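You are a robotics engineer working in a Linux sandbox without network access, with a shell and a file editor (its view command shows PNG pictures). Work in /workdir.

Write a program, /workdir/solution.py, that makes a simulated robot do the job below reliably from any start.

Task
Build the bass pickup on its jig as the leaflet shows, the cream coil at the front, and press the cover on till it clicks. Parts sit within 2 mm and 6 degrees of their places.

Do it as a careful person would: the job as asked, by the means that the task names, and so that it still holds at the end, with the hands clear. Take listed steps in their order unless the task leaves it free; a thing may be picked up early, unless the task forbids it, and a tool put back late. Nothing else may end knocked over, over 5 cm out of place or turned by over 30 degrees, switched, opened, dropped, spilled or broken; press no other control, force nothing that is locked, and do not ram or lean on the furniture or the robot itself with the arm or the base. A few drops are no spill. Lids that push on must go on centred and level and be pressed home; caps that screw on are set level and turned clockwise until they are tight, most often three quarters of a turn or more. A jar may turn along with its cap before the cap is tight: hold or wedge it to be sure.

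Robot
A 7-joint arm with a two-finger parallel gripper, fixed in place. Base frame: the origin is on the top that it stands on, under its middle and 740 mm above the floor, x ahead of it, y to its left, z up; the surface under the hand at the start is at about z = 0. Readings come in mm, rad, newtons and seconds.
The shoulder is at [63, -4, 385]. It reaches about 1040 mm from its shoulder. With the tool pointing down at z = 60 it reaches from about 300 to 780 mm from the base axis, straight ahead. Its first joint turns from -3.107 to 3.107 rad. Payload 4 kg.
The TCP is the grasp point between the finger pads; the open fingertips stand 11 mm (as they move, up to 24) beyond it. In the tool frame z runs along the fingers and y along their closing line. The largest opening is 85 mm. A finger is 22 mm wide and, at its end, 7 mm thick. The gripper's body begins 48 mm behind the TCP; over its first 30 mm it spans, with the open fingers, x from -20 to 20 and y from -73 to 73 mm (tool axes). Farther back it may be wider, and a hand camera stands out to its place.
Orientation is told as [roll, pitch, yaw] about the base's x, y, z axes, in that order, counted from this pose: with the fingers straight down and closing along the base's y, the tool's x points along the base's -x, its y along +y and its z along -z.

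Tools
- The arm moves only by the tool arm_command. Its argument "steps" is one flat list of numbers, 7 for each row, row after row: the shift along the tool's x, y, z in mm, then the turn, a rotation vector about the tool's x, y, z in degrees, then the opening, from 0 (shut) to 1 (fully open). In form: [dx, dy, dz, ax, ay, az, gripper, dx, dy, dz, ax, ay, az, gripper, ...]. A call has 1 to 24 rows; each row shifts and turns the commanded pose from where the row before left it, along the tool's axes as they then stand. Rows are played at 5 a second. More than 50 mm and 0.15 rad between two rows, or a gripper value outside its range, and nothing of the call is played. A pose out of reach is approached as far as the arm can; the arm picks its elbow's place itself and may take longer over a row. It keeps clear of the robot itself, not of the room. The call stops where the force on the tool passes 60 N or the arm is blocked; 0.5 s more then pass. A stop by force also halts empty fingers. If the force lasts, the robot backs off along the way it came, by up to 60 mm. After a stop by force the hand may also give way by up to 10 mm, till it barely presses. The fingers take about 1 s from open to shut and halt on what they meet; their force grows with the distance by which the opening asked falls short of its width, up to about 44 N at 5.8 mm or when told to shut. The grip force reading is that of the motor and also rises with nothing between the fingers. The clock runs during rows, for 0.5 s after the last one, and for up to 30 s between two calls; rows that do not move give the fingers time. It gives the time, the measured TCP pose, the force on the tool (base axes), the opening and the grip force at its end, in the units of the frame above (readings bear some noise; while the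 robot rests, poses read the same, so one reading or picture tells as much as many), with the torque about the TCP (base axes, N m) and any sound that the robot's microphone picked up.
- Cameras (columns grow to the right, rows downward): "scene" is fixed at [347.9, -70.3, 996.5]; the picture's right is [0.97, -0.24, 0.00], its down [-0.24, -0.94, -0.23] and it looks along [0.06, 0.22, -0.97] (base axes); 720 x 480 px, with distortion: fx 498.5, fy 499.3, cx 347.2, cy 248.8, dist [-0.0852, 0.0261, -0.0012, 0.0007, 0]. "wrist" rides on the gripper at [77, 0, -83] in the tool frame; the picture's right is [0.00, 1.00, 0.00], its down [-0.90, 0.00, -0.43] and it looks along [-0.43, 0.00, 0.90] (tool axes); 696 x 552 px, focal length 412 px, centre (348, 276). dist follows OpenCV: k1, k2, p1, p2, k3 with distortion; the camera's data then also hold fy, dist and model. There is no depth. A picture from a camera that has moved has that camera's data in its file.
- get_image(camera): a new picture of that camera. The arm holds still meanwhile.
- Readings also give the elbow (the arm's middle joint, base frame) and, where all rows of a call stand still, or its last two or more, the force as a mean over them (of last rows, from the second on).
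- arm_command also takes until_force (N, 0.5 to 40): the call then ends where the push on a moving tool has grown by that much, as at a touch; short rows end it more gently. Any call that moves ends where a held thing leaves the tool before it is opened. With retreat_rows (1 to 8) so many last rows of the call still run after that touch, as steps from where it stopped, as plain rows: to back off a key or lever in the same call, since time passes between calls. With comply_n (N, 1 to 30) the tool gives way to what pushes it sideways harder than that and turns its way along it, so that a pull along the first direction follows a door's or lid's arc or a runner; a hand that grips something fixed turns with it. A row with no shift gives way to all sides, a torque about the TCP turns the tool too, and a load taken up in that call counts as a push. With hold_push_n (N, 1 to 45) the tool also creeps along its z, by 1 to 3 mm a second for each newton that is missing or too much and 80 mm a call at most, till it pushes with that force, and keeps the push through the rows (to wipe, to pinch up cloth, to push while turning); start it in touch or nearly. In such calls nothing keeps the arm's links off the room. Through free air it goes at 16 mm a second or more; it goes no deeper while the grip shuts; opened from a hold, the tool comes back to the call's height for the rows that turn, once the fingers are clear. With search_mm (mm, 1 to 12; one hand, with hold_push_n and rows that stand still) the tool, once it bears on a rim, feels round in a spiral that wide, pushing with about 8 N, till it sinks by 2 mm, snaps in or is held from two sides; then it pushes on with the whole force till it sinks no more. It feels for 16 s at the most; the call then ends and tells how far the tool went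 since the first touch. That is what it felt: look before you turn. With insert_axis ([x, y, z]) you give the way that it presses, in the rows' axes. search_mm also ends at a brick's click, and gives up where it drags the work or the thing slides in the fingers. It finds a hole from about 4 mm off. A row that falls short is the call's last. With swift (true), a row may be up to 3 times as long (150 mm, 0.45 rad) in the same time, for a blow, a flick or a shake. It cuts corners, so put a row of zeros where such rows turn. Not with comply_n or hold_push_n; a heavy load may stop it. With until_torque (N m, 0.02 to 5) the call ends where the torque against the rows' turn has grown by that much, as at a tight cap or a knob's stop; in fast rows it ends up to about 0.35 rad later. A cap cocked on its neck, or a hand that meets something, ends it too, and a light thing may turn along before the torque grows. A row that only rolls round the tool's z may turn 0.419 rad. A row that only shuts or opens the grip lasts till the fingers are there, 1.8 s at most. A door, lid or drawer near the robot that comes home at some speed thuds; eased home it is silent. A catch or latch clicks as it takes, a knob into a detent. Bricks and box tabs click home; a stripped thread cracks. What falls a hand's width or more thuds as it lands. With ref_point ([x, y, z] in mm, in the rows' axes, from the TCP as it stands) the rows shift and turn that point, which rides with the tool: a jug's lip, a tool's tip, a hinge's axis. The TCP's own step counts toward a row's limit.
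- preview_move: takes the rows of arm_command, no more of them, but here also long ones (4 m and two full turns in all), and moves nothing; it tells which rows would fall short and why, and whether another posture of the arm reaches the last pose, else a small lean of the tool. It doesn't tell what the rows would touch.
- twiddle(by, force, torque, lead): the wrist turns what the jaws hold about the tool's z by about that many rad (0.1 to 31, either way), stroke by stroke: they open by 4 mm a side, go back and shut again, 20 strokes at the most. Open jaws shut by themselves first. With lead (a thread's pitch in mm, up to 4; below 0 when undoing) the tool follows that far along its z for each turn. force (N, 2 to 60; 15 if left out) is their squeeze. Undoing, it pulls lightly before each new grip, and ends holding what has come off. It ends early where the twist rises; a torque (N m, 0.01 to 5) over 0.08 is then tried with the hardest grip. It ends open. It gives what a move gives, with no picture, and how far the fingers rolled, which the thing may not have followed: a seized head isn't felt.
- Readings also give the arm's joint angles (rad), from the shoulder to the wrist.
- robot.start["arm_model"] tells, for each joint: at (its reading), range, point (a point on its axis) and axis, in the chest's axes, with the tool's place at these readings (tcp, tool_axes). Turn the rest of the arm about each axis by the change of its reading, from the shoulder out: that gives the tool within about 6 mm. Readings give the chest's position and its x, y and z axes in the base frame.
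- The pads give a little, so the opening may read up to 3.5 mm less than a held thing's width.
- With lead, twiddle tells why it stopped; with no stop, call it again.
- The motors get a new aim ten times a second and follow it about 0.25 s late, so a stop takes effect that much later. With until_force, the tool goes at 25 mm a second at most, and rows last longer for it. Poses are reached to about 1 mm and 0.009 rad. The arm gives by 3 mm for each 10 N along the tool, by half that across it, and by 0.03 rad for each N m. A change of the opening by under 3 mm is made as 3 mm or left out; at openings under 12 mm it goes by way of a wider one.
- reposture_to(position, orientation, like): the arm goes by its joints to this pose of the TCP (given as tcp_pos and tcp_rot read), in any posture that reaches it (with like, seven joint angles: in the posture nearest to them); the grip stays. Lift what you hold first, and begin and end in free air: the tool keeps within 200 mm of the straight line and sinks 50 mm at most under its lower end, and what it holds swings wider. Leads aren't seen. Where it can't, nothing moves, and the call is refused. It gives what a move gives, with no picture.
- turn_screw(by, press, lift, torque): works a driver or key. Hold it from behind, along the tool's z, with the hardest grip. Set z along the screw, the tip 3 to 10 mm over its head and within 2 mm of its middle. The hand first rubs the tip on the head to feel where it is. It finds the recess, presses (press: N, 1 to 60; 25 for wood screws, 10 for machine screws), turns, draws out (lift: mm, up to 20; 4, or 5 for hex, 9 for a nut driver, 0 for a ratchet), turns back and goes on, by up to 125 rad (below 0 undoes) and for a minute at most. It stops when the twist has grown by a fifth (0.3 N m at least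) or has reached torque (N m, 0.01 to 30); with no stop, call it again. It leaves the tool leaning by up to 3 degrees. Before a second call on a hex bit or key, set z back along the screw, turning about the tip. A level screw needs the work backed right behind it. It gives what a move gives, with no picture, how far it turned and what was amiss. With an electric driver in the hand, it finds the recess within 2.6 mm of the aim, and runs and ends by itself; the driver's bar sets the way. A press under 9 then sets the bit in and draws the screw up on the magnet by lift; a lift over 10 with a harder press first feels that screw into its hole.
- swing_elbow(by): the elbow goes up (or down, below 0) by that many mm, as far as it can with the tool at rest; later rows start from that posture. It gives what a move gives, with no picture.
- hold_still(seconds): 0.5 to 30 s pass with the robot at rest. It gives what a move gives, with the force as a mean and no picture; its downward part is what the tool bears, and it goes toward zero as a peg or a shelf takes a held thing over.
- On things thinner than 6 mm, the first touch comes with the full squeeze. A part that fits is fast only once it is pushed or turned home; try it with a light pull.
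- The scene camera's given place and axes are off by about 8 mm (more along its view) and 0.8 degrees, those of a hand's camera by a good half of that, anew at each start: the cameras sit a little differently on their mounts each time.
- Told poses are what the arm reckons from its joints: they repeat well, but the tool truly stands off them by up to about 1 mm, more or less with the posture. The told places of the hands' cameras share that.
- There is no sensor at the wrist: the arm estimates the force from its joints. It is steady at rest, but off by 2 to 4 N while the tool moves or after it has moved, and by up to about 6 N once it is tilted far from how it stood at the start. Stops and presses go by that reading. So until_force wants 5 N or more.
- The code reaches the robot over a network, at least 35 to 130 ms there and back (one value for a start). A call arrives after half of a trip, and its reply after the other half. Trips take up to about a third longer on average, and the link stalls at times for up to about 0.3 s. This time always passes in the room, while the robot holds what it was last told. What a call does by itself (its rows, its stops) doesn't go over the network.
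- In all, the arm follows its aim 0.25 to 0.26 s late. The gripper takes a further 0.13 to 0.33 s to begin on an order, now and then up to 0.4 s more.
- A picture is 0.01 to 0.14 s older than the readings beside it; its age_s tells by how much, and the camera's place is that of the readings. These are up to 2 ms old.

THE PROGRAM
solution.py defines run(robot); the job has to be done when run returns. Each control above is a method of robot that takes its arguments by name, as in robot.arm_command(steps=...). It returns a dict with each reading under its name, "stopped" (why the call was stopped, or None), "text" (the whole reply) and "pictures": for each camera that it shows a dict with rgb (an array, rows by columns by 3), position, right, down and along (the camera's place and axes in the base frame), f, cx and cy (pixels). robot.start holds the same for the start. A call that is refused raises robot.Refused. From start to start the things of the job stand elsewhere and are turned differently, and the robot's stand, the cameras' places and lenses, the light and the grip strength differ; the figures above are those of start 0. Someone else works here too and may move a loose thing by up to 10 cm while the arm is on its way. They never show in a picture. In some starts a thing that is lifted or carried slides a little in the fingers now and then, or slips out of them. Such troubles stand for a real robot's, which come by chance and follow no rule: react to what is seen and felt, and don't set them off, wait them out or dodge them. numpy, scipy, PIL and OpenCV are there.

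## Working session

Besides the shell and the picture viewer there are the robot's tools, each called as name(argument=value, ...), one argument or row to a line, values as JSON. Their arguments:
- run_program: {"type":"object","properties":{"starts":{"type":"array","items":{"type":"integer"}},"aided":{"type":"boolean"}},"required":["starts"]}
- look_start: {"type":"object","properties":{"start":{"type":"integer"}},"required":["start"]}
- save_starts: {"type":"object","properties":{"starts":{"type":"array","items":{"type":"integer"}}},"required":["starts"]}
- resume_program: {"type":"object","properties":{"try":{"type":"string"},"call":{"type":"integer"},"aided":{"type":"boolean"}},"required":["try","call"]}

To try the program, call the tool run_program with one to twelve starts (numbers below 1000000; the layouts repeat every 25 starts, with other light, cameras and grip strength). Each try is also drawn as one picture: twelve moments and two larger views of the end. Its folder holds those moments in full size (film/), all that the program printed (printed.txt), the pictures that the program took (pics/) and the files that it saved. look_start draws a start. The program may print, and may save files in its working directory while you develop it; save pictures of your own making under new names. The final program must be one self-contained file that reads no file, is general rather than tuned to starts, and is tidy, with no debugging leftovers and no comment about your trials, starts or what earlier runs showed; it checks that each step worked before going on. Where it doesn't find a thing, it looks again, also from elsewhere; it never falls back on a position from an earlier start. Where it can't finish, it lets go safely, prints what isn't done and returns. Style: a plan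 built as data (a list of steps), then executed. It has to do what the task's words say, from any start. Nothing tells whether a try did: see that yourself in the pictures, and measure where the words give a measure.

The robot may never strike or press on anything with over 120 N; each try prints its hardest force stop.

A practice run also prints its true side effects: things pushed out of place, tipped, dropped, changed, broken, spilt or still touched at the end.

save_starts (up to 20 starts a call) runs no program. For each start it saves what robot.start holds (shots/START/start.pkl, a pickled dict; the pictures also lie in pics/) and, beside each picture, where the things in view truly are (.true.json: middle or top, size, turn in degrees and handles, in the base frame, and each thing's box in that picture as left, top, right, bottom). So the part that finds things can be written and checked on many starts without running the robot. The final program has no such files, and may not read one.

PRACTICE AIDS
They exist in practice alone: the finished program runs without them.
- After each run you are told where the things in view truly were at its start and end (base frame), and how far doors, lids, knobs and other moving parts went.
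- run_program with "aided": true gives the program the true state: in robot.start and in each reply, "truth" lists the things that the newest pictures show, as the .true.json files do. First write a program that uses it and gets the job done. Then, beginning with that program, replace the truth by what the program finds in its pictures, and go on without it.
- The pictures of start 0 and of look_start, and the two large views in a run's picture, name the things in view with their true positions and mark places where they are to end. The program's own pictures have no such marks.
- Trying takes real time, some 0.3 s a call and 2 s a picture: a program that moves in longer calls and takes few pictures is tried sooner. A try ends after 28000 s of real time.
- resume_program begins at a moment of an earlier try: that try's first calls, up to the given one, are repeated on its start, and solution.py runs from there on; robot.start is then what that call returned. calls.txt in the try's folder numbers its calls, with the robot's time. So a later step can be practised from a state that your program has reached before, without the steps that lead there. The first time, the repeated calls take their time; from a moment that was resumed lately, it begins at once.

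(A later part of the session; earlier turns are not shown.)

```bash
cd /workdir; cat dev/job.py
```

```text
# ---------------------------------------------------------------- the job

Step = namedtuple("Step", "text part base seat entry let_go way")
Step.__doc__ = """One part to fit: its seat in the frame of the part it goes on, the height over the seat at which it
first meets that part, the height at which the fingers must let go, and the way it goes in."""

PLAN = [
    Step("base plate onto the jig's pins", "base plate", "jig", flat(0, 0, JIG_TOP), 9.5, 0, "lower"),
    Step("ceramic bar into the middle channel", "bar", "base plate", flat(0, 0, 3), 3, 0, "tuck_in"),
    Step("spacer into the front channel", "spacer", "base plate", flat(0, -20.9, 3), 3, 0, "tuck_in"),
    Step("spacer into the back channel", "spacer", "base plate", flat(0, 20.9, 3), 3, 0, "tuck_in"),
    Step("cream coil onto the front posts", "cream coil", "base plate", flat(0, -ROW, 13), 6, 0, "lower"),
    Step("black coil onto the back posts", "black coil", "base plate", flat(0, ROW, 13), 6, 3.4, "lower"),
    *(Step(f"pole piece into hole {k + 1} of the {coil}", "pole piece", coil, flat(x, 0, -10), 21, 10.5, "lower")
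      for coil in ("cream coil", "black coil") for k, x in enumerate(HOLES)),
    Step("cover on till it clicks", "cover", "base plate", flat(0, 0, 3), 21, 0, "snap_on"),
]

TRIES = 14
CARRY = 58.0
TOP, RIM_OPENING, TIPPING, TIP_ALLOWANCE = 23.0, 42.0, 36.0, 0.8
REGISTERED = np.array([0.8, 0.8, 0.5, 0.001, 0.001, 0.002])
SETTLED = np.array([0.35, 0.35, 0.15, 0.001, 0.001, 0.005])
ON_SEAT = np.array([0.5, 0.35, 3.0, 0.006, 0.04, 0.006])
IN_HOLE = np.array([0.15, 0.15, 3.0, 0.002, 0.002, 0.002])
NUDGES = [(0, 0), (-0.7, 0), (0.7, 0), (0, 0.6), (0, -0.6), (-1.4, 0), (1.4, 0), (-0.8, 0.7), (-0.8, -0.7), (0.8, 0.7),
          (0.8, -0.7), (-2.2, 0), (2.2, 0)]

# A strip goes into its channel by one corner: that corner's offset toward the end wall, toward the side wall and
# upward, and how much of the sideways and of the lengthwise tilt is left.
TUCK = [(-2.0, -1.6, 5.5, 1, 1), (-2.0, -1.6, -0.3, 1, 1), (3.5, -1.6, -0.3, 1, 1), (3.5, -1.6, -0.8, 1, 0),
        (1.0, 3.5, -1.5, 1, 0), (0.5, 3.0, -2.0, 0, 0), (0, 0, -3.5, 0, 0)]


def facing(pose, frame):
    """Of a pose and its half turn, the one that points the way of the frame."""
    return pose if pose.rot[:, 0] @ frame.rot[:, 0] > 0 else pose @ flat(0, 0, 0, math.pi)


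class Builder:
    def __init__(self, robot):
        self.robot = robot
        self.arm = Arm(robot)
        self.bench = Bench()
        self.held = self.taken = self.grasp = self.amiss = None
        self.unchecked = False
        self.perches = {}
        self.doubted_spots, self.empty_spots, self.cramped_spots, self.dragged = [], [], [], []
        self.lucky_nudges = {}
        self.surveys = 0

    # ---- getting about

    def travel(self, goal, first=(), then=()):
        if self.arm.joints[5] < 0:
            self.carry(from_polar(azimuth(self.arm.pose.pos), 420, OVER_ALL + 90, 0, 0, polar(self.arm.pose)[5]))
            self.arm.unflip()
            trace('unflipped', self.arm.joints)  #dbg
        self.carry(goal, first, then)

    def carry(self, goal, first=(), then=()):
        arm = self.arm
        hanging = tip_reach(min(first, default=arm.width)) if self.held is None else 42.0
        height = OVER_ALL if self.bench.leaflet is None else CARRY + hanging
        rows = self.bench.route(arm.aim, goal, arm.joints[6], max(arm.opening, arm.width), height)
        if rows is None:
            raise Setback("no free way for the arm")
        arm.glide([*first, *rows, *then])
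        arm.raise_elbow()

    def view_of(self, target, distance, twist=-180, lean=0):
        """A list with a picture of the target, or an empty one if the camera cannot get there."""
        tool = self.bench.viewpoint(target, distance, rad(twist), rad(lean))
        if tool is not None:
            with contextlib.suppress(Setback):
                self.travel(tool)
                return [self.arm.look()]
        return []

    # ---- looking round

    def find_jig(self):
        """Finds the jig from high up: where the scene camera suggests it, and failing that all round the arm."""
        scene = View(self.robot.get_image(camera="scene")["pictures"]["scene"])
        guesses = [pose.pos for _, pose in Chart([scene], flat(200, 0), 700, 850, 2.5).search(JIG, keep=2, apart=60)]
        guesses += [from_polar(rad(bearing), 500, 0, 0, 0, 0).pos for bearing in range(-120, 121, 30)]
        for guess in guesses:
            views = self.view_of(guess, 410)
            for score, jig in Chart(views, flat(*guess[:2]), 260, 260, 1.5).search(JIG, yaws=60):
                if score > 0.6:
                    return jig, views
        raise Setback("the jig is not in sight")

    def learn_bench(self):
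        """Finds the jig, its front and the leaflet, calibrates the wrist camera on the jig, and lists the parts."""
        bench = self.bench
        jig, views = self.find_jig()
        jig = fit(JIG, jig, views)[0]
        if print_on(views[0], jig, 1) > print_on(views[0], jig, -1):
            jig = jig @ flat(0, 0, 0, math.pi)
        views += self.view_of(jig((0, 150, 0)), 410)
        ground = jig(np.mgrid[-250:300:10, -150:170:10, 0:1].reshape(3, -1).T)
        bench.hue = np.median(views[0].tints_at(ground[views[0].shows(ground)][None])[0], 0)[:2]
        feet = Chart(views, flat(*jig((30, 215, 0))[:2], 0, jig.yaw), 200, 70, 1.5).search(LEAFLET_FOOT, yaws=120)
        if not feet:
            raise Setback("the leaflet is not in sight")
        bench.jig, bench.leaflet, bench.leaflet_half = jig, facing(feet[0][1], jig), np.inf
        for twist, lean in ((-270, 0), (-225, 22), (-180, 0), (-135, -15), (-90, 0)):
            views += self.view_of(jig((0, 0, 20)), 190, twist, lean)
        wide = self.survey_views()
        showing = [view for view in views + wide if view.shows(jig.pos[None])[0]]
        jig, mount, score = calibrate(jig, self.arm.mount, showing)
        trace('jig', pp(jig), score, 'mount', pp(CAMERA.inv() @ mount), 'leaflet', pp(jig.inv() @ bench.leaflet), print_on(views[0], jig, 1), print_on(views[0], jig, -1))  #dbg
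        if score < 0.5:
            raise Setback("the pictures of the jig do not agree")
        felt = self.press(flat(*jig.pos, jig.yaw).raised(JIG_TOP), NARROW, 5) - TIP_ALLOWANCE
        trace('felt', felt, jig.pos[2] + felt)  #dbg
        jig, self.arm.mount, score = calibrate(jig.raised(felt * (abs(felt) < 3)), mount, showing, 0.02)
        trace('  again', pp(jig), score)  #dbg
        for view in wide:
            view.camera = view.tool @ self.arm.mount
        bench.jig = flat(*jig.pos, jig.yaw)
        bench.built = [Thing(Kind("jig", JIG, WOOD), jig)]
        bench.centre_leaflet(views + wide)
        trace('leaflet', pp(jig.inv() @ bench.leaflet))  #dbg
        self.take_stock(wide)

    def survey_views(self, shift=0.0):
        rows = (-165, -15, 135)
        return [view for k, u in enumerate((-220, -70, 80, 230)) for v in rows[::1 if k % 2 else -1]
                for view in self.view_of(self.bench.jig((u + shift, v + shift / 2, 0)), 290)]

    def take_stock(self, views, centre=None, radius=np.inf):
        """Lists the loose things anew: all of them, or those within a radius of a centre."""
        bench = self.bench
        frame = flat(*(bench.jig.pos if centre is None else centre)[:2], 0, bench.jig.yaw)

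        def wanted(pos, reach=radius):
            return np.linalg.norm((pos - frame.pos)[:2]) < reach and bench.on_station(pos * (1, 1, 0), 3)[0] \
                and bench.jig.inv()(pos)[0] > STATION_LEFT - 40 and not is_among(pos, self.empty_spots)

        bench.loose = [thing for thing in bench.loose if not wanted(thing.pose.pos, radius - 15)]
        chart = Chart(views, frame, min(400, radius + 60), min(310, radius + 60), 1.5)
        bench.loose += find_things(chart, bench.hue, bench.things, wanted, self.perches)
        for t in bench.loose: trace('   stock', t.kind.name, '%.2f' % t.score, pp(t.pose))  #dbg

    def look_round(self, centre):
        targets = centre + 60 * np.array([(1, 1, 0), (1, -1, 0), (-1, -1, 0), (-1, 1, 0)])
        self.take_stock([view for target in targets for view in self.view_of(target, 260)], centre, 150)

    def nearest(self, part):
        """The loose part of this name to take next, first any on the work; looked for anew if none is known."""
        bench = self.bench
        for again in (False, True):
            if again:
                self.surveys += 1
                self.take_stock(self.survey_views(45.0 * (self.surveys % 3 - 1) or 20.0))
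            parts = [thing for thing in bench.loose if thing.kind.part == part]
            if parts:
                return min(parts, key=lambda thing: (
                    not bench.on_work(thing), len(thing.failed_grasps), thing.kind.toppled,
                    np.linalg.norm(thing.pose.pos - bench.jig.pos)))
        raise Setback(f"no {part} is in sight")

    # ---- handling

    def holds_firmly(self):
        return self.grasp.direct and self.arm.width > self.grasp.width - 3.5

    def fetch(self, part):
        """Ends with a part of this name in the fingers, held so that it can be fitted."""
        for _ in range(4):
            if self.held is None:
                self.pick(self.nearest(part))
            elif self.held.kind.part != part or not self.holds_firmly():
                put = self.set_aside()
                self.pick(put if put.kind.part == part else self.nearest(part))
            if self.holds_firmly():
                return
        raise Setback(f"no firm hold on the {part}")

    def pick(self, thing, depth=0):
        """Takes a loose thing up, first setting aside the parts that are in the way."""
        looked = False
        for _ in range(6):
            grasp, blockers = choose_grasp(self.bench, thing)
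            blockers = burdens(self.bench, thing) or blockers
            if blockers and depth < 2:
                trace('blocked by', blockers[0].kind.name)  #dbg
                self.pick(blockers[0], depth + 1)
                self.set_aside()
                looked = False
            elif grasp is None:
                self.make_room(thing)
                raise Setback(f"no way to grasp the {thing.kind.name}", thing.pose.pos)
            elif looked:
                return self.take(thing, grasp)
            else:
                self.travel(backed_off(grasp.tool, 55))
                self.confirm(thing)
                looked = True
        raise Setback(f"the way to the {thing.kind.name} does not come free")

    def make_room(self, thing):
        """Where a second round of pictures still shows no way to a thing, drags it or a block beside it a little."""
        arm = self.arm
        if not is_among(thing.pose.pos, self.cramped_spots):
            return self.cramped_spots.append(thing.pose.pos)
        mover, tool, shift = choose_drag(self.bench, thing, self.dragged)
        trace('drag', mover and mover.kind.name, tool and pp(mover.pose.inv() @ tool @ Pose(rot=DOWN)), shift)  #dbg
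        if mover is not None:
            self.dragged.append(mover.kind)
            self.travel(tool.raised(12), [0.0])
            arm.feel(line(arm.aim, tool.raised(-4), 1.5), 7)
            pressed = arm.aim.raised(-3)
            arm.move([pressed, *line(pressed, pressed.shifted(shift), 3.0), pressed.shifted(shift)])
            trace('  dragged', arm.pose.pos - tool.pos, arm.force)  #dbg
            arm.move(line(arm.aim, arm.aim.raised(30), 10.0))

    def confirm(self, thing):
        """Checks from close by that the thing is still there; one that a second round of pictures shows is believed."""
        seen = find_again(thing, self.arm.look(), self.bench.hue, self.bench.besides(thing))
        if seen is not None:
            thing.pose = facing(seen.pose, thing.pose)
        elif not is_among(thing.pose.pos, self.doubted_spots):
            self.doubted_spots.append(thing.pose.pos)
            raise Setback(f"the {thing.kind.name} is not where it was", thing.pose.pos)

    def take(self, thing, grasp):
        arm = self.arm
        trace('take', thing.kind.name, 'tool', pp(grasp.tool @ Pose(rot=DOWN)), 'held', pp(grasp.held), grasp.width, grasp.opening, grasp.direct)  #dbg
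        self.travel(backed_off(grasp.tool, 55), [grasp.opening], [backed_off(grasp.tool, 30)])
        arm.feel(line(arm.aim, Pose(grasp.tool.pos, arm.aim.rot), 4.0), 9)
        if np.linalg.norm(arm.pose.pos - grasp.tool.pos) < (4.5 if thing.kind.toppled else 2.5):
            shut = grasp.width - 8 if grasp.width > 20 else 0.0
            arm.move([shut, shut])
            trace('  shut', pp(arm.pose.inv() @ grasp.tool), arm.width, arm.reply['grasp_force'])  #dbg
            grasp = as_felt(grasp, arm.width)
            if max(EMPTY, grasp.width - 3.5) < arm.width < grasp.width + 2:
                self.bench.loose.remove(thing)
                slip = (arm.pose.inv() @ grasp.tool).pos * (1, 0, 1)
                self.held, self.taken, self.grasp = Thing(grasp.kind, grasp.held.shifted(slip)), thing, grasp
                free = arm.aim.shifted(self.bench.way_out(thing))
                return arm.move([0.0, *through([arm.aim, free, *lifted(free)], 10.0)])
            if is_among(thing.pose.pos, self.doubted_spots) and arm.width < shut + EMPTY:
                self.empty_spots.append(thing.pose.pos)
        trace('  miss', pp(arm.pose.inv() @ grasp.tool), arm.width)  #dbg
        thing.failed_grasps.append(grasp.tool)
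        arm.move([grasp.opening, *line(arm.aim, backed_off(arm.aim, 55), 15.0)])
        twice = len(thing.failed_grasps) % 2 == 0
        raise Setback(f"the fingers missed the {thing.kind.name}", thing.pose.pos if twice else None)

    def measure_held(self):
        """Corrects where the held thing sits in the fingers, and gives the picture."""
        view = self.arm.look()
        pose, score = find_in_hand(self.held, view, self.arm.width)
        trace('  held', pp(self.held.pose.inv() @ pose), '%.2f' % score)  #dbg
        if self.arm.width < EMPTY:
            raise Setback(f"the {self.held.kind.name} has left the fingers")
        if score > 0.3:
            self.held.pose = pose
        return view

    def let_go(self, spare):
        arm = self.arm
        thing = Thing(self.held.kind, arm.pose @ self.held.pose)
        self.held = None
        rest = arm.relaxed()
        arm.move([rest, rest, max(NARROW, self.grasp.width + spare), *line(rest, rest.raised(12), 4.0),
                  *line(rest.raised(12), backed_off(rest.raised(12), 40), 20.0), FULL_OPENING])
        return thing

    def set_aside(self):
        """Puts the held thing down, level, on a free part of the table; failing that, back where it came from."""
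        arm, held = self.arm, self.held
        self.measure_held()
        place, tool = free_place(self.bench, held.kind, held.pose, self.grasp.width, arm.pose.pos * (1, 1, 0))
        trace('aside', place and pp(place))  #dbg
        tool = tool or self.grasp.tool
        self.travel(tool.raised(12))
        arm.feel(line(arm.aim, arm.aim.raised(-15), 1.5), 5)
        trace('  down', arm.pose.pos - tool.pos, arm.force)  #dbg
        if held.shape is COIL_ON_EDGE and place is not None:
            return self.tip_over(place)
        thing = self.let_go(10)
        if place is None:
            self.taken.failed_grasps.append(tool)
            self.bench.loose.append(self.taken)
            raise Setback("no free place on the table")
        thing.pose = flat(*thing.pose.pos[:2], place.pos[2], thing.pose.yaw)
        self.bench.loose.append(thing)
        return thing

    def tip_over(self, place):
        """Opens round a coil that stands on its edge, and pushes its top over with one finger."""
        arm = self.arm
        self.held = None
        rest = arm.relaxed()
        start = rest.raised(place.pos[2] + 15 - rest((0, 0, tip_reach(TIPPING)))[2]) @ flat(0, TIPPING / 2 - 9)
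        end = start.raised(7) @ flat(0, 20)
        arm.move([rest, TIPPING, TIPPING, *line(rest, start, 8.0), *line(start, end, 2.0), *line(end, end.raised(40))])
        raise Setback("a coil stood on its edge", place.pos)

    def recover(self):
        """Gets the hand free after a setback, and looks round where something is amiss or has slipped out."""
        arm = self.arm
        if self.held is not None:
            place = arm.lately
            arm.play([0.0, 0.0])
            if arm.width < EMPTY:
                trace('LOST', self.held.kind.name, place, arm.pose.pos)  #dbg
                self.held, self.amiss = None, place
        start = arm.relaxed()
        clear = start.raised(max(0.0, 110.0 - start.pos[2]))
        arm.move([*line(arm.aim, start), *line(start, clear, 15.0), FULL_OPENING if self.held is None else 0.0])
        if self.amiss is not None and self.held is None:
            self.look_round(self.amiss * (1, 1, 0))
            self.amiss = None

    # ---- fitting

    def sighted(self, thing, view, in_view):
        """Where one picture shows a built thing, and how well; the jig in that picture takes out the camera's error."""
        bench, jig = self.bench, self.bench.built[0]
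        seen = fit(JIG, jig.pose, [view], REGISTERED, [*bench.besides(jig), in_view])[0]
        pose, score = fit(thing.shape, seen @ jig.pose.inv() @ thing.pose, [view], SETTLED,
                          [*bench.besides(thing), in_view], (4, 2.5, 1.5))
        trace('  base', (seen.pos - jig.pose.pos), pp(thing.pose.inv() @ pose), '%.2f' % score)  #dbg
        return pose, score

    def seat_of(self, step, view=None, in_view=None):
        """Where the part of this step belongs: as reckoned, or as a picture shows it, with one more thing in view."""
        base = next(thing for thing in self.bench.built if thing.kind.name == step.base)
        return (base.pose if view is None else self.sighted(base, view, in_view)[0]) @ step.seat

    def tool_for(self, seat):
        """The tool pose that puts the held part on its seat, the best way round."""
        ways = 12 if self.held.shape is POLE else 2
        tools = [seat @ flat(0, 0, 0, 2 * math.pi * k / ways) @ self.held.pose.inv() for k in range(ways)]
        return min(tools, key=lambda tool: (not self.bench.allows(tool, self.grasp.width), winding(tool)))

    def aim_at(self, step):
        """Hovers over the seat and measures the held part and its seat in one picture; gives the seat."""
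        self.arm.clicked = False
        seat = self.seat_of(step)
        self.unchecked, self.perches = True, {step.part: (seat.pos[2], seat.pos[2] + step.entry)}
        self.travel(self.tool_for(seat).raised(step.entry + 8))
        view = self.measure_held()
        if not self.holds_firmly():
            raise Setback(f"the {step.part} has shifted in the fingers")
        seat = self.seat_of(step, view, Thing(self.held.kind, view.tool @ self.held.pose))
        checkpoint(self, step)  #dbg
        return seat

    def enter(self, step, tool, slack, force):
        """Lowers the held part with a light force; where it meets an edge, lifts it and tries a little to the side."""
        arm = self.arm
        height = step.entry + 3.0
        lucky = self.lucky_nudges.get(step.part, (0, 0))
        for nudge in [lucky] + [nudge for nudge in NUDGES if nudge != lucky]:
            shifted = tool.shifted(flat(0, 0, 0, tool.yaw)((*nudge, 0)))
            arm.glide(line(arm.aim, shifted.raised(height)))
            bottom = arm.aim.raised((step.let_go or -3.5) - height)
            entered = arm.aim.raised(max(-6.0, bottom.pos[2] - arm.aim.pos[2] + 1.5))
            arm.feel(line(arm.aim, entered, 1.5) + line(entered, bottom, 3.0), force)
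            height = arm.pose.pos[2] - tool.pos[2]
            trace('  peck', nudge, arm.pose.pos - tool.pos, arm.force)  #dbg
            if not self.holds_firmly():
                break
            if height < step.let_go + slack:
                self.lucky_nudges[step.part] = nudge
                return
            height += 2.5
        self.give_up_hold()

    def give_up_hold(self):
        """A part that does not go in is put down and taken anew."""
        self.grasp = self.grasp._replace(direct=False)
        raise Setback(f"the {self.held.kind.part} does not go in")

    def lower(self, step, seat):
        self.enter(step, self.tool_for(seat), 1.6, 9 if self.held.shape is PLATE else 7)
        return self.let_go(4.5)

    def tuck_in(self, step, seat):
        """Dips one corner of the held strip into its channel, slides it to the walls and levels it there."""
        tool, half = self.tool_for(seat), self.held.shape.boxes[0, 1]
        end = math.copysign(1, seat.inv()(tool.pos)[0])
        side = math.copysign(1, step.seat.pos[1])
        corner = seat @ flat(end * half[0], side * half[1])
        roll = math.atan(1.6 / (2 * half[1] - 0.5)) if half[1] > 3 else rad(16)
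        poses = [corner @ Pose((end * x, side * y, z), turn([-side * roll * rolled, end * rad(2.5) * pitched, 0]))
                 @ corner.inv() @ tool for x, y, z, rolled, pitched in TUCK]
        self.arm.glide(line(self.arm.aim, poses[0].raised(3)) + poses[:1])
        self.arm.move(through(poses, 2.0) + poses[-1:])
        trace('  tucked', self.arm.pose.pos - tool.pos, self.arm.force)  #dbg
        if self.arm.pose.pos[2] - tool.pos[2] > 2.2:
            self.give_up_hold()
        return self.let_go(4.5)

    def snap_on(self, step, seat):
        """Pushes the cover down till it clicks; if it slides in the grip first, the fingertips press on its rim."""
        arm, tool = self.arm, self.tool_for(seat)
        self.enter(step, tool, 2.2, 7)
        for _ in range(9):
            if not arm.clicked and arm.pose.pos[2] > tool.pos[2] - 1.5:
                arm.move([arm.aim.raised(-2)] * 2)
                trace('  push', arm.pose.pos - tool.pos, arm.force)  #dbg
        thing = self.let_go(4.5)
        if not arm.clicked:
            self.press(seat.raised(TOP), RIM_OPENING, 42)
        return thing

    def press(self, top, opening, force):
        """Presses on a face with the fingertips till the force is there or it clicks; tells how high it was felt."""
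        arm = self.arm
        tool = min((top @ flat(0, 0, tip_reach(opening), yaw) @ Pose(rot=DOWN) for yaw in (0, math.pi)), key=winding)
        self.travel(tool.raised(16), [opening])
        arm.feel(line(arm.aim, tool.raised(-3), 1.5), 7)
        for _ in range(2 + force // 5):
            arm.move([arm.aim.raised(-2.5)] * 2)
            trace('  press', arm.pose.pos - tool.pos, arm.force)  #dbg
            if arm.clicked or arm.force[2] > force:
                break
        felt = arm.pose.pos[2] - tool.pos[2]
        arm.move([*line(arm.aim, tool.raised(40), 10.0), FULL_OPENING])
        return felt

    def look_at_work(self, across):
        """A slanting picture of the work from beside the jig or from its end."""
        frames = [self.bench.jig @ flat(0, 0, 95, rad(yaw + 90 * across)) for yaw in (0, 180)]
        self.travel(min((frame @ Pose((-40, 0, 0), DOWN) for frame in frames), key=winding))
        return self.arm.look()

    def plate_shows(self, step, view):
        """Whether the plate, once fitted, still shows on its pins."""
        newest = Thing(KINDS[step.part], self.seat_of(step))
        return step is PLAN[0] or self.sighted(self.bench.built[1], view, newest)[1] > 0.39

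    def is_seated(self, step, view, leeway=2.0):
        """Whether the picture shows the part of this step down on its seat."""
        kind = KINDS[step.part]
        seat = self.seat_of(step, view, Thing(kind, self.seat_of(step)))
        upright = kind.shape is POLE
        guesses = [seat @ Pose((0, 0, rise), turn([0, pitch * rise / 40, 0])) for rise in (0, 1.5, 3, 6)
                   for pitch in ((0, 1, -1) if 0 < rise < 6 and not upright else (0,))]
        slack = IN_HOLE if upright else ON_SEAT
        pose, score = best_fit(kind.shape, guesses, [view], slack, self.bench.built, (4, 2.5, 1.5), doubt=0.01)
        foot = corners_of(kind.shape.boxes[:1])[0, ::2]
        off = seat.inv()(pose(foot)) - foot
        trace('  seated', pp(seat.inv() @ pose), '%.2f' % score, np.abs(off).max(0))  #dbg
        return score > 0.25 and (off < (1.8, 1.5, 1.5)).all() and (off > (-1.8, -1.5, -2.5)).all() \
            and tint_fits(Thing(kind, pose), [view], self.bench.hue, self.bench.built, leeway) \
            and self.plate_shows(step, view)

    def inspect(self, step):
        """Tells whether the part sits, by its click or by a picture from one of two sides; gives the pictures too."""
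        views, seated = [], self.arm.clicked and step.way == "snap_on"
        for across in (True, False):
            if not seated:
                views.append(self.look_at_work(across))
                seated = step.way != "snap_on" and self.is_seated(step, views[-1])
        self.unchecked = False
        return seated, views

    def fell_into_place(self, step):
        """Whether a part has found its seat by itself: one that is listed there, or was over the work and is missed."""
        bench = self.bench
        parts = [thing for thing in bench.loose if thing.kind.part == step.part]
        there = [thing for thing in parts if np.linalg.norm(thing.pose.pos - self.seat_of(step).pos) < 4]
        missed = self.unchecked and len(parts) < sum(later.part == step.part for later in self.steps_left)
        if self.held or not (there or missed):
            return False
        seated = self.arm.clicked if step.way == "snap_on" else \
            all(self.is_seated(step, self.look_at_work(across), 1.2) for across in (True, False))
        self.unchecked = False
        bench.loose = [thing for thing in bench.loose if not (seated and thing in there)]
        return seated

    def take_back(self, step, thing, views):
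        """Counts a part that does not sit as loose again, and all the work with it if the plate has left its pins."""
        bench = self.bench
        if not any(self.plate_shows(step, view) for view in views):
            self.perches.update({fitted.kind.part: (fitted.pose.pos[2],) for fitted in bench.built[2:]})
            del bench.built[1:]
            raise Setback("the base plate has left its pins", bench.jig.pos)
        guesses = along(thing.pose) + along(self.seat_of(step))
        thing.pose, thing.score = best_fit(thing.shape, guesses, views, ANYHOW, bench.things)
        trace('  astray', pp(self.seat_of(step).inv() @ thing.pose), '%.2f' % thing.score)  #dbg
        if thing.score < 0.45 or step.part == "spacer":
            self.unchecked = True
            raise Setback(f"the {step.part} is not on its seat", bench.jig.pos)
        bench.loose.append(thing)
        raise Setback(f"the {step.part} does not sit right")

    # ---- working through the plan

    @property
    def steps_left(self):
        return PLAN[max(0, len(self.bench.built) - 1):]

    def do_next_step(self):
        step = self.steps_left[0]
        if not self.fell_into_place(step):
            self.fetch(step.part)
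            thing = getattr(self, step.way)(step, self.aim_at(step))
            seated, views = self.inspect(step)
            if not seated and thing.shape is POLE:
                self.press(self.seat_of(step).raised(TOP), 0.0, 8)
                seated, views = self.inspect(step)
            if not seated:
                self.take_back(step, thing, views)
        self.bench.built.append(Thing(KINDS[step.part], self.seat_of(step)))
        self.perches = {}
        trace('DONE', step.text, self.arm.reply['time'], 'call', self.robot.n)  #dbg

    def attempt(self, action):
        """Tells whether an action went through."""
        try:
            action()
        except Setback as setback:
            trace('SETBACK', setback)  #dbg
            self.amiss = self.amiss if setback.place is None else setback.place
        except self.robot.Refused:
            import traceback; trace('SETBACK refused', traceback.format_exc()[-300:])  #dbg
            self.arm.aim = self.arm.pose
        else:
            return True
        return False

    def persist(self, action):
        """Tries an action till it works; tells whether it did."""
        for _ in range(TRIES):
            if self.attempt(action):
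                return True
            if not self.attempt(self.recover):
                self.attempt(self.recover)
        return False

    def withdraw(self):
        """Leaves nothing in the fingers and lifts the hand clear."""
        if self.held is not None:
            self.set_aside()
        self.arm.move(line(self.arm.aim, self.arm.aim.raised(max(0.0, 200.0 - self.arm.aim.pos[2]))))


def is_among(pos, spots):
    return any(np.linalg.norm(pos - spot) < 4 for spot in spots)


def print_on(view, jig, side):
    """How much print shows on the strip of the jig's board on one side of its block."""
    points = jig(np.mgrid[30:42:1.0, -48:48:0.7, 11.4:12].reshape(3, 12, -1).T[..., [1, 0, 2]] * (1, side, 1))
    return np.abs(np.diff(view.tints_at(points)[..., 2], axis=0)).mean()


def run(robot):
    robot = Spy(robot)  #dbg
    builder = Builder(robot)
    if builder.persist(builder.learn_bench):
        for _ in range(3 * len(PLAN)):
            if not builder.steps_left or not builder.persist(builder.do_next_step):
                break
    builder.persist(builder.withdraw)
    left = [step.text for step in builder.steps_left]
    print("Not done: " + "; ".join(left) if left else "The pickup is built.")
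run_ = run  #dbg
def run(robot):  #dbg
    try: run_(robot)  #dbg
    except Exception:  #dbg
        import traceback; trace(traceback.format_exc()); print('CRASH')  #dbg
    pickle.dump(LOG, open('log.pkl', 'wb'))  #dbg
```

```bash
cd /workdir; cat dev/grasp.py; cat dev/arm.py
```

```text
# ---------------------------------------------------------------- choosing a grasp

Grip = namedtuple("Grip", "tip width cost yaw pitches skews final rights",
                  defaults=(0, (0, 8, -8, 16, -16, 24, -24, 32, -32, 40, -40, 48, -48), (0,), True, None))
Grip.__doc__ = """A way to hold a thing, in the thing's frame.

tip: the middle of the fingertips. yaw: the closing line's turn from y. pitches: how far the hand may lean about that
line. skews: how far it may come turned, to let the closing fingers swing the thing round. final: firm enough to fit
the thing with. rights: the kind and frame that the thing gets when it is stood up. Angles are in degrees.
"""
Grasp = namedtuple("Grasp", "tool held kind width opening direct")
SKEWS = (0, 14, -14, 26, -26, 38, -38)


def across(width, tip, offsets, cost=0.0, **more):
    return [Grip((x, 0, tip), width, cost + 0.12 * abs(x), **more) for x in offsets]


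def endwise(length, tip, offsets, cost, **more):
    return [Grip((0, y, tip), length, cost + 0.3 * abs(y), 90, final=False, **more) for y in offsets]


ASIDE = (0, 4, -4, 8, -8)
ALONG = (0, 8, -8, 16, -16, 24, -24)
GRIPS = {
    "base plate": [Grip((0, ROW * s, 8), 81.4, 0, 90) for s in SIDES]
    + [Grip((39.5 * s, 0, 8), 25.9, 6, skews=SKEWS[:3], final=False) for s in SIDES]
    + [Grip((39.5 * s, ROW * t, 8), 2.6, 8, yaw, final=False) for s, t in QUARTERS for yaw in range(40, 141, 10)]
    + across(54.7, -3.0, ALONG, 16, final=False) + across(54.7, -0.7, ALONG, 22, final=False),
    "bar": across(10, 4.8, ALONG, skews=SKEWS) + across(10, 6.8, ALONG, 6) + endwise(81, 2.0, ASIDE, 14)
    + across(10, 2.0, (32, -32), 16, final=False),
    "spacer": across(4.9, 5.8, ALONG, skews=SKEWS) + across(4.9, 5.8, (32, -32, 40, -40), 6, final=False)
    + endwise(80.8, 4.0, ASIDE, 14),
    "leaning spacer": endwise(80.8, -1.0, ASIDE, 0),
    "flat spacer": [Grip((0, 1.2 * s, -0.5), 80.8, 0, 90, (58 * s, 52 * s), final=False,
                         rights=("spacer", Pose((0, -4.95 * s, 2.45), turn([-s * math.pi / 2, 0, 0]))))
                    for s in SIDES]
    + endwise(80.8, -1.0, ASIDE, 16) + across(9.9, -1.0, ALONG + (34, -34), 26, skews=SKEWS, final=False),
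    "cream coil": across(22.6, 2.5, ALONG, skews=SKEWS) + across(22.6, 7.0, ALONG, 3),
    "black coil": across(22.6, 7.7, ALONG) + across(22.6, 2.0, ALONG, skews=SKEWS, final=False),
    **{f"{coil} on edge": across(11, 9.0, ALONG, skews=SKEWS, final=False) + across(11, 16.0, ALONG, 5, final=False)
       for coil in ("cream coil", "black coil")},
    "pole piece": [Grip((0, 0, tip), 9.5, cost, yaw)
                   for tip, cost in ((13.5, 0), (17, 4), (19.5, 10)) for yaw in range(0, 180, 10)],
    "lying pole piece": [Grip((6.0 * s, 0, 0.6), 9.5, 0, pitches=(55 * s, 45 * s, 35 * s), final=False,
                              rights=("pole piece", LAID_POLE[s])) for s in SIDES]
    + across(9.5, 0.5, (0, 6, -6, 12, -12), 20, skews=SKEWS, final=False)
    + endwise(23, 1.0, ASIDE + (10.5, -10.5), 23, skews=(0, 7, -7, 14, -14, 22, -22, 30, -30)),
    "cover": across(54.6, 7.0, ALONG, skews=SKEWS[:5]) + across(54.6, 16.0, ALONG, 5)
    + [Grip((44.6 * s, 0, 10), 4.2, 10, 90, skews=SKEWS[:5], final=False) for s in SIDES],
}


def tool_on(grip, pitch, flip):
    """The tool's pose in the thing's frame; as the hand leans, the fingertips' lower corner keeps its height."""
    rot = turn_z(rad(grip.yaw)) @ turn([0, rad(pitch), 0]) @ turn_z(flip) @ DOWN
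    corner = min(7.0, abs(pitch) / 4)
    anchor = (-math.copysign(corner, rot[2, 0]), 0, tip_reach(grip.width))
    return Pose(grip.tip - rot @ anchor + UP * (11 - corner) * math.sin(rad(abs(pitch))), rot)


def backed_off(tool, distance):
    return tool @ Pose((0, 0, -distance))


def lifted(tool):
    """The two poses by which a grasped thing leaves its place: straight up, then back along the fingers."""
    return [tool.raised(28), backed_off(tool.raised(28), 30)]


def grasp_options(thing):
    """All grasps of a thing that its grips allow, the most promising first, each with the room to keep round it."""
    options = []
    for grip in GRIPS.get(thing.kind.name, ()):
        for pitch, skew, flip in itertools.product(grip.pitches, grip.skews, (0, math.pi)):
            square = tool_on(grip, pitch, flip)
            tool = thing.pose @ flat(*grip.tip[:2], 0, rad(skew)) @ flat(-grip.tip[0], -grip.tip[1]) @ square
            direct = grip.final and not skew and abs(pitch) <= 16
            cost = grip.cost + 12 * (not direct) + 0.2 * abs(skew) + winding(tool) \
                + (0 if grip.rights else 0.2 * abs(pitch) + 4 * tool.tilt)
            name, frame = grip.rights or (thing.kind.name, flat(0, 0, 0, rad(grip.yaw) * (thing.shape is POLE)))
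            held = square.inv() @ frame
            if grip.rights and held.inv()(hand_skin(round(grip.width)))[:, 2].min() < 10:
                continue
            span = grip.width / math.cos(rad(skew)) + 22 * abs(math.tan(rad(skew)))
            for gap, margin, more_cost in ((6.0, 4.0, 0), (3.5, 2.0, 2), (2.0, 0.7, 7)):
                opening = max(NARROW, round(span + 2 * gap))
                if opening <= FULL_OPENING:
                    grasp = Grasp(tool, held, KINDS[name], grip.width, opening, direct)
                    options.append((cost + more_cost, margin, skew, grasp))
    return sorted(options, key=lambda option: option[0])


def choose_grasp(bench, thing, handy_only=False):
    """The best free grasp and no blockers; or else None and the parts that stand in the way of a good one.

    A handy grasp is one with which the thing can be fitted or stood up. For a toppled thing, the fingertips may touch
    what it lies on.
    """
    blockers = []
    for _, margin, skew, grasp in grasp_options(thing):
        if handy_only and not grasp.direct and grasp.kind is thing.kind:
            continue
        tool = grasp.tool
        fingers = tool(finger_skin(grasp.width, grasp.opening))
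        if thing.kind.toppled:
            fingers[:, 2] = np.maximum(fingers[:, 2], thing.pose.pos[2] + margin + 2.5)
        if fingers[:, 2].min() < bench.jig.pos[2] - 1.6 or any(
                np.linalg.norm(move.pos) < 6 and np.linalg.norm(rotvec(move.rot)) < 0.12
                for move in (tool.inv() @ failed for failed in thing.failed_grasps)):
            continue
        if not all(bench.allows(pose, grasp.opening) for pose in [tool, backed_off(tool, 55)] + lifted(tool)):
            continue
        hit = bench.hits(fingers, margin, thing) + bench.hits(tool(hand_skin(round(grasp.opening))), 8, thing)
        if skew:
            hit += bench.hits((tool @ grasp.held)(skin_of(thing.shape.boxes, 4.0)) + UP, 0.5, thing)
        if not hit:
            return (grasp, []) if grasp.direct or not blockers else (None, blockers)
        if grasp.direct and not blockers and all(other.kind.name in GRIPS and other in bench.loose for other in hit):
            blockers = hit
    return None, blockers


def as_felt(grasp, width):
    """A spacer that lies askew may roll either way between the closing fingers; their opening tells which.

    One that leans is taken as flat, as it will lie when it is put down.
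    """
    if grasp.kind.shape is LEANING_SPACER:
        return grasp._replace(kind=KINDS["flat spacer"], held=grasp.held @ flat(0, 0, -2.2))
    if grasp.kind.part == "spacer" and grasp.width < 20 and (width > 7.5) != (grasp.width > 7.5):
        name, thickness = ("flat spacer", 9.9) if width > 7.5 else ("spacer", 4.9)
        return grasp._replace(kind=KINDS[name], width=thickness, direct=False)
    return grasp


def burdens(bench, thing):
    """The parts that lie on a thing or stand in it."""
    def rests_on(other):
        points = thing.pose.inv()(other.pose(skin_of(other.shape.boxes, 3.0)))
        above = points[points[:, 2] > thing.shape.boxes[0, 1, 2] + 1] * (1, 1, 0) + (0, 0, 0.5)
        return inside(thing.shape.boxes, above).any()
    return [other for other in bench.loose if other is not thing and other.kind.name in GRIPS and rests_on(other)]


def crowding(thing, others):
    """How much of the room that fingers need round a thing is taken up by the others."""
    hx, hy = np.abs(thing.shape.boxes[:, :, :2]).max((0, 1)) + 18
    room = thing.pose(np.mgrid[-hx:hx:4, -hy:hy:4, 4:17:12].reshape(3, -1).T)
    return sum(inside(other.shape.boxes, other.pose.inv()(room)).sum() for other in others)


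def touch_on(bench, thing, shift):
    """A tool pose with the shut fingertips on top of a thing, from which they are free to go along a shift."""
    tops = top_points(thing.shape)
    spots = [top + (0, aside, 0) for top in tops[tops[:, 2] > tops[:, 2].max() - 1] for aside in (0, 8, -8)]
    for pitch, spot in itertools.product((0, 16, -16, 32, -32), sorted(spots, key=np.linalg.norm)):
        for yaw, flip in itertools.product((90, 0), (0, math.pi)):
            tool = thing.pose @ tool_on(Grip(spot, 0.0, 0, yaw), pitch, flip)
            if all(bench.allows(pose, 0) and not bench.hits(pose.raised(3)(finger_skin(0, 0)), 1.5, thing)
                   and not bench.hits(pose(hand_skin(0)), 8) for pose in (tool, tool.shifted(shift), tool.raised(40))):
                return tool
    return None


def choose_drag(bench, thing, spared):
    """For a thing that is hemmed in: what to drag, itself or a block beside it that is not spared, and how."""
    others = bench.besides(thing)
    blocks = [other for other in bench.loose if other.kind.tint is WOOD and other.kind not in spared]
    options = []
    for mover in [thing] + [other for other in blocks if crowding(thing, [other])]:
        body = mover.pose(skin_of(mover.shape.boxes, 4.0) * 0.9) + 2 * UP
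        for heading, distance in itertools.product(range(0, 360, 30), (14, 28)):
            shift = turn_z(mover.pose.yaw + rad(heading)) @ (distance, 0, 0)
            after = Thing(mover.kind, mover.pose.shifted(shift))
            if bench.on_station(body + shift, 10).all() \
                    and not any(bench.hits(body + share * shift, 0, mover) for share in (0.5, 1)):
                left = crowding(after, others) if mover is thing else \
                    crowding(thing, [after if other is mover else other for other in others]) + 10
                options.append((left + distance / 2, mover, shift))
    for cost, mover, shift in sorted(options, key=lambda option: option[0]):
        tool = touch_on(bench, mover, shift) if cost < crowding(thing, others) else None
        if tool is not None:
            return mover, tool, shift
    return None, None, None


def free_place(bench, kind, held, width, near):
    """A level pose on the table, with room round it and in easy reach, and the tool's pose to set it down there."""
    spots = [bench.jig((u, v, 0)) for u in range(-200, 301, 20) for v in range(-200, 161, 20)]
    outline = skin_of(kind.shape.boxes, 6.0) * (1, 1, 0.1)
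    opening = min(FULL_OPENING, round(width + 12))
    fingers = finger_skin(width, opening)
    over = max(0.0, -held.inv()(fingers)[:, 2].min())
    for room in (34, 22, 12):
        for spot in sorted(spots, key=lambda spot: np.linalg.norm(spot - near)):
            if not 400 < np.linalg.norm(spot[:2] - AXIS) < 620:
                continue
            for yaw in (0, 180, 30, -30, 150, -150, 60, -60, 120, -120, 90, -90):
                pose = flat(*spot, azimuth(spot) + rad(yaw))
                tool = (pose @ held.inv()).raised(over)
                if not bench.on_station(pose(outline), 50).all() or bench.hits(pose(outline), room):
                    continue
                if winding(tool) < 1.9 and all(bench.allows(one, opening) for one in [tool] + lifted(tool)) \
                        and not bench.hits(tool(np.vstack([fingers, hand_skin(opening)])), 6) \
                        and choose_grasp(bench, Thing(kind, pose), kind.shape is not COIL_ON_EDGE)[0]:
                    return pose, tool
    return None, None


# ---------------------------------------------------------------- moving the arm

class Setback(Exception):
    """A move or a check went wrong; the step starts over, after a look round the place if one is given."""

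    def __init__(self, reason, place=None):
        super().__init__(reason)
        self.place = place


def rows_along(curve, step=42.0):
    """Cuts a curve of poses, given for 0 to 1, into rows that the arm accepts."""
    count = 1
    while True:
        poses = [curve(k / count) for k in range(count + 1)]
        moves = [a.inv() @ b for a, b in zip(poses, poses[1:])]
        excess = max(max(np.linalg.norm(move.pos) / step, np.linalg.norm(rotvec(move.rot)) / 0.14) for move in moves)
        if excess <= 1.0001:
            return poses[1:]
        count = math.ceil(count * excess)


def line(start, goal, step=42.0):
    change = np.r_[goal.pos - start.pos, rotvec(goal.rot @ start.rot.T)]
    return rows_along(lambda share: start.nudged(change * share), step)


def through(poses, step):
    return [pose for start, goal in zip(poses, poses[1:]) for pose in line(start, goal, step)]


def sweep(start, goal, last_joint, bow):
    """A path that never winds the wrist past its end: straight for bow 0, round the first joint for bow 1."""
    first, last = polar(start), polar(goal)
    first[5] = last_joint - math.pi + wrap(first[5] - last_joint + math.pi)
    last[0] = first[0] + wrap(last[0] - first[0])

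    def curve(share):
        values = first + (last - first) * share
        pos = bow * from_polar(*values).pos + (1 - bow) * (start.pos + (goal.pos - start.pos) * share)
        return from_polar(*polar(Pose(pos, DOWN))[:3], *values[3:])
    return rows_along(curve)


class Arm:
    def __init__(self, robot):
        self.robot = robot
        self.opening = FULL_OPENING
        self.clicked = False
        self.read(robot.start)
        self.aim, self.lately = self.pose, self.pose.pos
        self.mount = self.pose.inv() @ camera_of(robot.start["pictures"]["wrist"])

    def read(self, reply):
        self.reply = reply
        self.pose = Pose(reply["tcp_pos"], Rotation.from_euler("xyz", reply["tcp_rot"]).as_matrix() @ DOWN)
        self.width = reply["gripper_width"]
        self.force = np.array(reply["force"])
        self.joints = np.array(reply["joint angles"])
        self.clicked |= any(sound in str(reply.get("heard")) for sound in ("snap", "click"))

    def play(self, path, **options):
        """Sends a path as rows, and tells whether the arm got to its end. A number in it sets the opening.

        `lately` keeps the place a few rows back, since a loss is noticed only that much later.
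        """
        for first in range(0, len(path), 24):
            steps, trail = [], [self.aim.pos]
            for item in path[first:first + 24]:
                pose = item if isinstance(item, Pose) else self.aim
                self.opening = self.opening if pose is item else min(item, FULL_OPENING)
                move = self.aim.inv() @ pose
                steps += [*move.pos, *np.degrees(rotvec(move.rot)), self.opening / FULL_OPENING]
                self.aim = pose
                trail.append(pose.pos)
            self.read(self.robot.arm_command(steps=[float(value) for value in steps], **options))
            self.lately = trail[max(0, np.linalg.norm(np.array(trail) - self.pose.pos, axis=1).argmin() - 3)]
            if self.reply["stopped"] or np.linalg.norm(self.pose.pos - self.aim.pos) > 25:
                trace('   short', self.reply['stopped'], self.pose.pos - self.aim.pos, self.joints) if not options else None  #dbg
                turned = np.abs(np.reshape(steps, (-1, 7))[:, 3:6]).max() > 0.5
                self.aim = Pose(self.pose.pos, self.pose.rot if turned else self.aim.rot)
                self.opening = min(self.width, FULL_OPENING) if self.opening else 0.0
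                return False
        return True

    def move(self, path):
        if not self.play(path):
            raise Setback("the arm was stopped on its way")

    def glide(self, path):
        """Moves through free air, and draws the aim toward where the arm has come to rest."""
        self.move(path + path[-1:])
        shift, twist = self.pose.pos - self.aim.pos, rotvec(self.pose.rot @ self.aim.rot.T)
        self.aim = self.aim.nudged(np.r_[0.7 * shift, 0.5 * twist])

    def feel(self, path, force):
        """Follows a straight path till the tool touches something."""
        start, way = self.aim, unit(path[-1].pos - self.aim.pos)
        if not self.play(path, until_force=force):
            self.aim = start.shifted(way * ((self.pose.pos - start.pos) @ way))

    def relaxed(self):
        """The aim at which the tool stays where it is and presses on nothing."""
        return Pose(self.pose.pos, self.aim.rot)

    def raise_elbow(self):
        """Brings the elbow back up where it has drifted sideways."""
        upright = posture(self.pose)
        sag = 0 if upright is None else SHOULDER_HEIGHT + UPPER_ARM * math.cos(upright[1]) - self.reply["elbow"][2]
        if sag > 25:
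            self.read(self.robot.swing_elbow(by=float(sag)))
            self.aim = self.pose

    def unflip(self):
        """Brings a wrist that has flipped over back to its usual posture; for free air only."""
        self.read(self.robot.reposture_to(position=self.reply["tcp_pos"], orientation=self.reply["tcp_rot"],
                                          like=posture(self.pose).tolist()))
        self.aim = self.pose

    def look(self):
        reply = self.robot.get_image(camera="wrist")
        LOG.append(dict(cam='wrist', jpg=None, pic={k: v for k, v in reply['pictures']['wrist'].items()}, reply={k: v for k, v in self.reply.items() if k != 'pictures'}, truth=reply.get('truth'), mount=(self.mount.pos, self.mount.rot)))  #dbg
        trace('  pic', len(LOG) - 1, 't', self.reply['time'])  #dbg
        return View(reply["pictures"]["wrist"], self.pose, self.mount, self.width)
```

```bash
cd /workdir; cat dev/core.py; cat dev/inj.py; cat dev/st.sh dev/t2.sh; ls runs/031_start155 | head -40; N=30 dev/t2.sh runs/031_start155 5 2>/dev/null | head -40
```

```text
import contextlib
import copy
import functools
import itertools
import math
from collections import namedtuple

import cv2
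import numpy as np
from scipy import fft, ndimage
from scipy.spatial.transform import Rotation

rad = math.radians
UP = np.array([0.0, 0.0, 1.0])
DOWN = np.diag([-1.0, 1.0, -1.0])
SIDES = (1, -1)
QUARTERS = [(s, t) for s in SIDES for t in SIDES]


def turn(vector):
    return Rotation.from_rotvec(vector).as_matrix()


def turn_z(angle):
    return turn([0.0, 0.0, angle])


def rotvec(matrix):
    return Rotation.from_matrix(matrix).as_rotvec()


def unit(vector):
    return vector / np.maximum(np.linalg.norm(vector, axis=-1, keepdims=True), 1e-9)


def wrap(angle, period=2 * math.pi):
    return (angle + period / 2) % period - period / 2


class Pose:
    """A rigid frame: `a @ b` chains frames, `a(points)` maps points out of the frame."""

    def __init__(self, pos=(0, 0, 0), rot=None):
        self.pos = np.array(pos, float)
        self.rot = np.eye(3) if rot is None else np.array(rot, float)

    def __matmul__(self, other):
        return Pose(self(other.pos), self.rot @ other.rot)

    def __call__(self, points):
        return np.asarray(points, float) @ self.rot.T + self.pos

    def inv(self):
        return Pose(-self.rot.T @ self.pos, self.rot.T)

    def shifted(self, shift):
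        return Pose(self.pos + shift, self.rot)

    def raised(self, height):
        return self.shifted(UP * height)

    def nudged(self, step):
        return Pose(self.pos + step[:3], turn(step[3:]) @ self.rot)

    @property
    def yaw(self):
        return math.atan2(self.rot[1, 0], self.rot[0, 0])

    @property
    def tilt(self):
        return math.acos(min(1.0, abs(self.rot[2, 2])))


def flat(x, y, z=0.0, yaw=0.0):
    return Pose((x, y, z), turn_z(yaw))

import pickle, time  #dbg
LOG = []  #dbg
def trace(*a):  #dbg
    with open('trace.txt', 'a') as f: print(*a, file=f)  #dbg
def pp(p): return '(%.2f %.2f %.2f | %.2f %.2f %.2f)' % (*p.pos, *np.degrees(Rotation.from_matrix(p.rot).as_euler('xyz')))  #dbg
np.set_printoptions(precision=2, suppress=True, linewidth=200)  #dbg
class Spy:  #dbg
    def __init__(self, robot): self.robot, self.n, self.start, self.Refused = robot, 0, robot.start, robot.Refused  #dbg
    def __getattr__(self, name):  #dbg
        def call(**k):  #dbg
            r = getattr(self.robot, name)(**k); self.n += 1  #dbg
            extra = [l for l in r['text'].split('\n') if l.split(':')[0] not in r or l.startswith('sound')] if name != 'get_image' else []  #dbg
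            if r.get('heard'): trace('   heard', self.n, r['heard'])  #dbg
            if extra or (r['stopped'] and 'as much as was asked' not in r['stopped']): trace('   !', self.n, r.get('time'), r['stopped'], [l for l in extra if l != r['stopped']], {a: b for a, b in r.items() if 'search' in a or 'sound' in a})  #dbg
            return r  #dbg
        return call  #dbg
def checkpoint(b, step, tool=None):  #dbg
    P = lambda p: None if p is None else (p.pos, p.rot)  #dbg
    T = lambda ts: [(t.kind.name, P(t.pose)) for t in ts if t]  #dbg
    g = getattr(b, 'grasp', None)  #dbg
    pickle.dump(dict(jig=P(b.bench.jig), leaflet=P(b.bench.leaflet), hue=b.bench.hue, mount=P(b.arm.mount), aim=P(b.arm.aim), opening=b.arm.opening, loose=T(b.bench.loose), built=T(b.bench.built), held=T([b.held]), grasp=g and (P(g.tool), P(g.held), g.kind.name, *g[3:]), step=PLAN.index(step), tool=P(tool)), open('state_%d.pkl' % b.robot.n, 'wb'))  #dbg
    trace('  ckpt', b.robot.n)  #dbg
_take, _aim = Builder.take, Builder.aim_at  #dbg
_rng = np.random.default_rng()  #dbg
_P = {'base plate': .5, 'bar': .4, 'spacer': .3, 'cream coil': .5, 'black coil': .4, 'pole piece': .15, 'cover': .5}  #dbg
_Q = {'bar': .3, 'spacer': .3, 'black coil': .3}  #dbg
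_n = {}  #dbg
def take_inj(self, thing, grasp):  #dbg
    part = thing.kind.part  #dbg
    if not grasp.direct or _n.get(part, 0) >= 2 or _rng.random() > _P[part]:  #dbg
        return _take(self, thing, grasp)  #dbg
    global lifted  #dbg
    keep = lifted  #dbg
    h = _rng.uniform(22, 55)  #dbg
    lifted = lambda tool: [tool.raised(12), tool.raised(h).nudged(np.r_[0, 0, 0, _rng.normal(0, 0.05, 2), 0])]  #dbg
    try: _take(self, thing, grasp)  #dbg
    finally: lifted = keep  #dbg
    _n[part] = _n.get(part, 0) + 1  #dbg
    trace('INJ', part, round(h))  #dbg
    self.arm.move([max(12.5, grasp.width + 5)] * 2)  #dbg
    self.arm.move([self.arm.aim.raised(20)])  #dbg
    raise Setback("the arm was stopped on its way")  #dbg
def aim_inj(self, step):  #dbg
    if _n.get(step.part, 0) >= 2 or _rng.random() > _Q.get(step.part, 0):  #dbg
        return _aim(self, step)  #dbg
    _n[step.part] = _n.get(step.part, 0) + 1  #dbg
    def glide(path):  #dbg
        k = _rng.integers(1, len(path) + 1)  #dbg
        self.arm.move(path[:k] + [max(12.5, self.grasp.width + 5)] * 2)  #dbg
        trace('INJ carry', step.part, np.round(self.bench.jig.inv()(self.arm.pose.pos)))  #dbg
        self.arm.move(path[k - 1:k + 3])  #dbg
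        raise Setback("the arm was stopped on its way")  #dbg
    self.arm.glide = glide  #dbg
    try: return _aim(self, step)  #dbg
    finally: del self.arm.glide  #dbg
Builder.take, Builder.aim_at = take_inj, aim_inj  #dbg
#!/bin/bash
# st.sh RUNPREFIX : one block per start with the troubles
for d in /workdir/runs/$1*; do f=$d/trace.txt; echo "== $(basename $d) done $(grep -c DONE $f) pecks $(grep -c peck $f) t $(grep DONE $f | tail -1 | awk '{print $(NF-2)}')"
grep 'SETBACK\|LOST\|Error\|blocked\|astray\|   !\|INJ\|thud' $f | grep -v "held thing left\|arm was stopped" | sed 's/; the commanded pose.*one//; s/SETBACK//; s/  */ /g' | cut -c1-${W:-70} | uniq -c | sed 's/^ *1 //; s/^ *//' | head -${N:-12} | tr '\n' ';'; echo; done
#!/bin/bash
# t2.sh RUN FROM_DONE [TO_DONE]: trace between two DONE counts, terse
f=$(ls -d /workdir/runs/$1* | head -1)/trace.txt
awk -v a=$2 -v b=${3:-$2} '/^DONE/{n++} n>=a && n<=b' $f | awk '/^  pic/{p=$2; next} {print (p!=""? "#" p " ":"") $0; p=""}' | grep -v "${X:-ckpt\|  base\|  held\|seated\|  peck\|tucked\|  push\|arm was stopped}" | grep -v "stock ${S:-NONE}" | sed 's/; the commanded pose.*one//; s/np.float64//g; s/np.True_//g; s/np.False_/F/g; s/\([0-9]\)\.\([0-9]\)[0-9]\([ )]\)/\1.\2\3/g; s/-0\.0\([ )]\)/0\1/g; s/\([ (]\)0\.0\([ )]\)/\10\2/g; s/\([ (]\)0\.0\([ )]\)/\10\2/g; s/  */ /g; s/ held (.*) \([0-9.]* [0-9.]* [TF]\).*/ \1/; s/pole piece/pole/; s/SETBACK/!!/' | cut -c1-${W:-120}
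calls.txt
film
film.png
log.pkl
pics
printed.txt
solution.py
state_102.pkl
state_115.pkl
state_128.pkl
state_159.pkl
state_53.pkl
trace.txt
```

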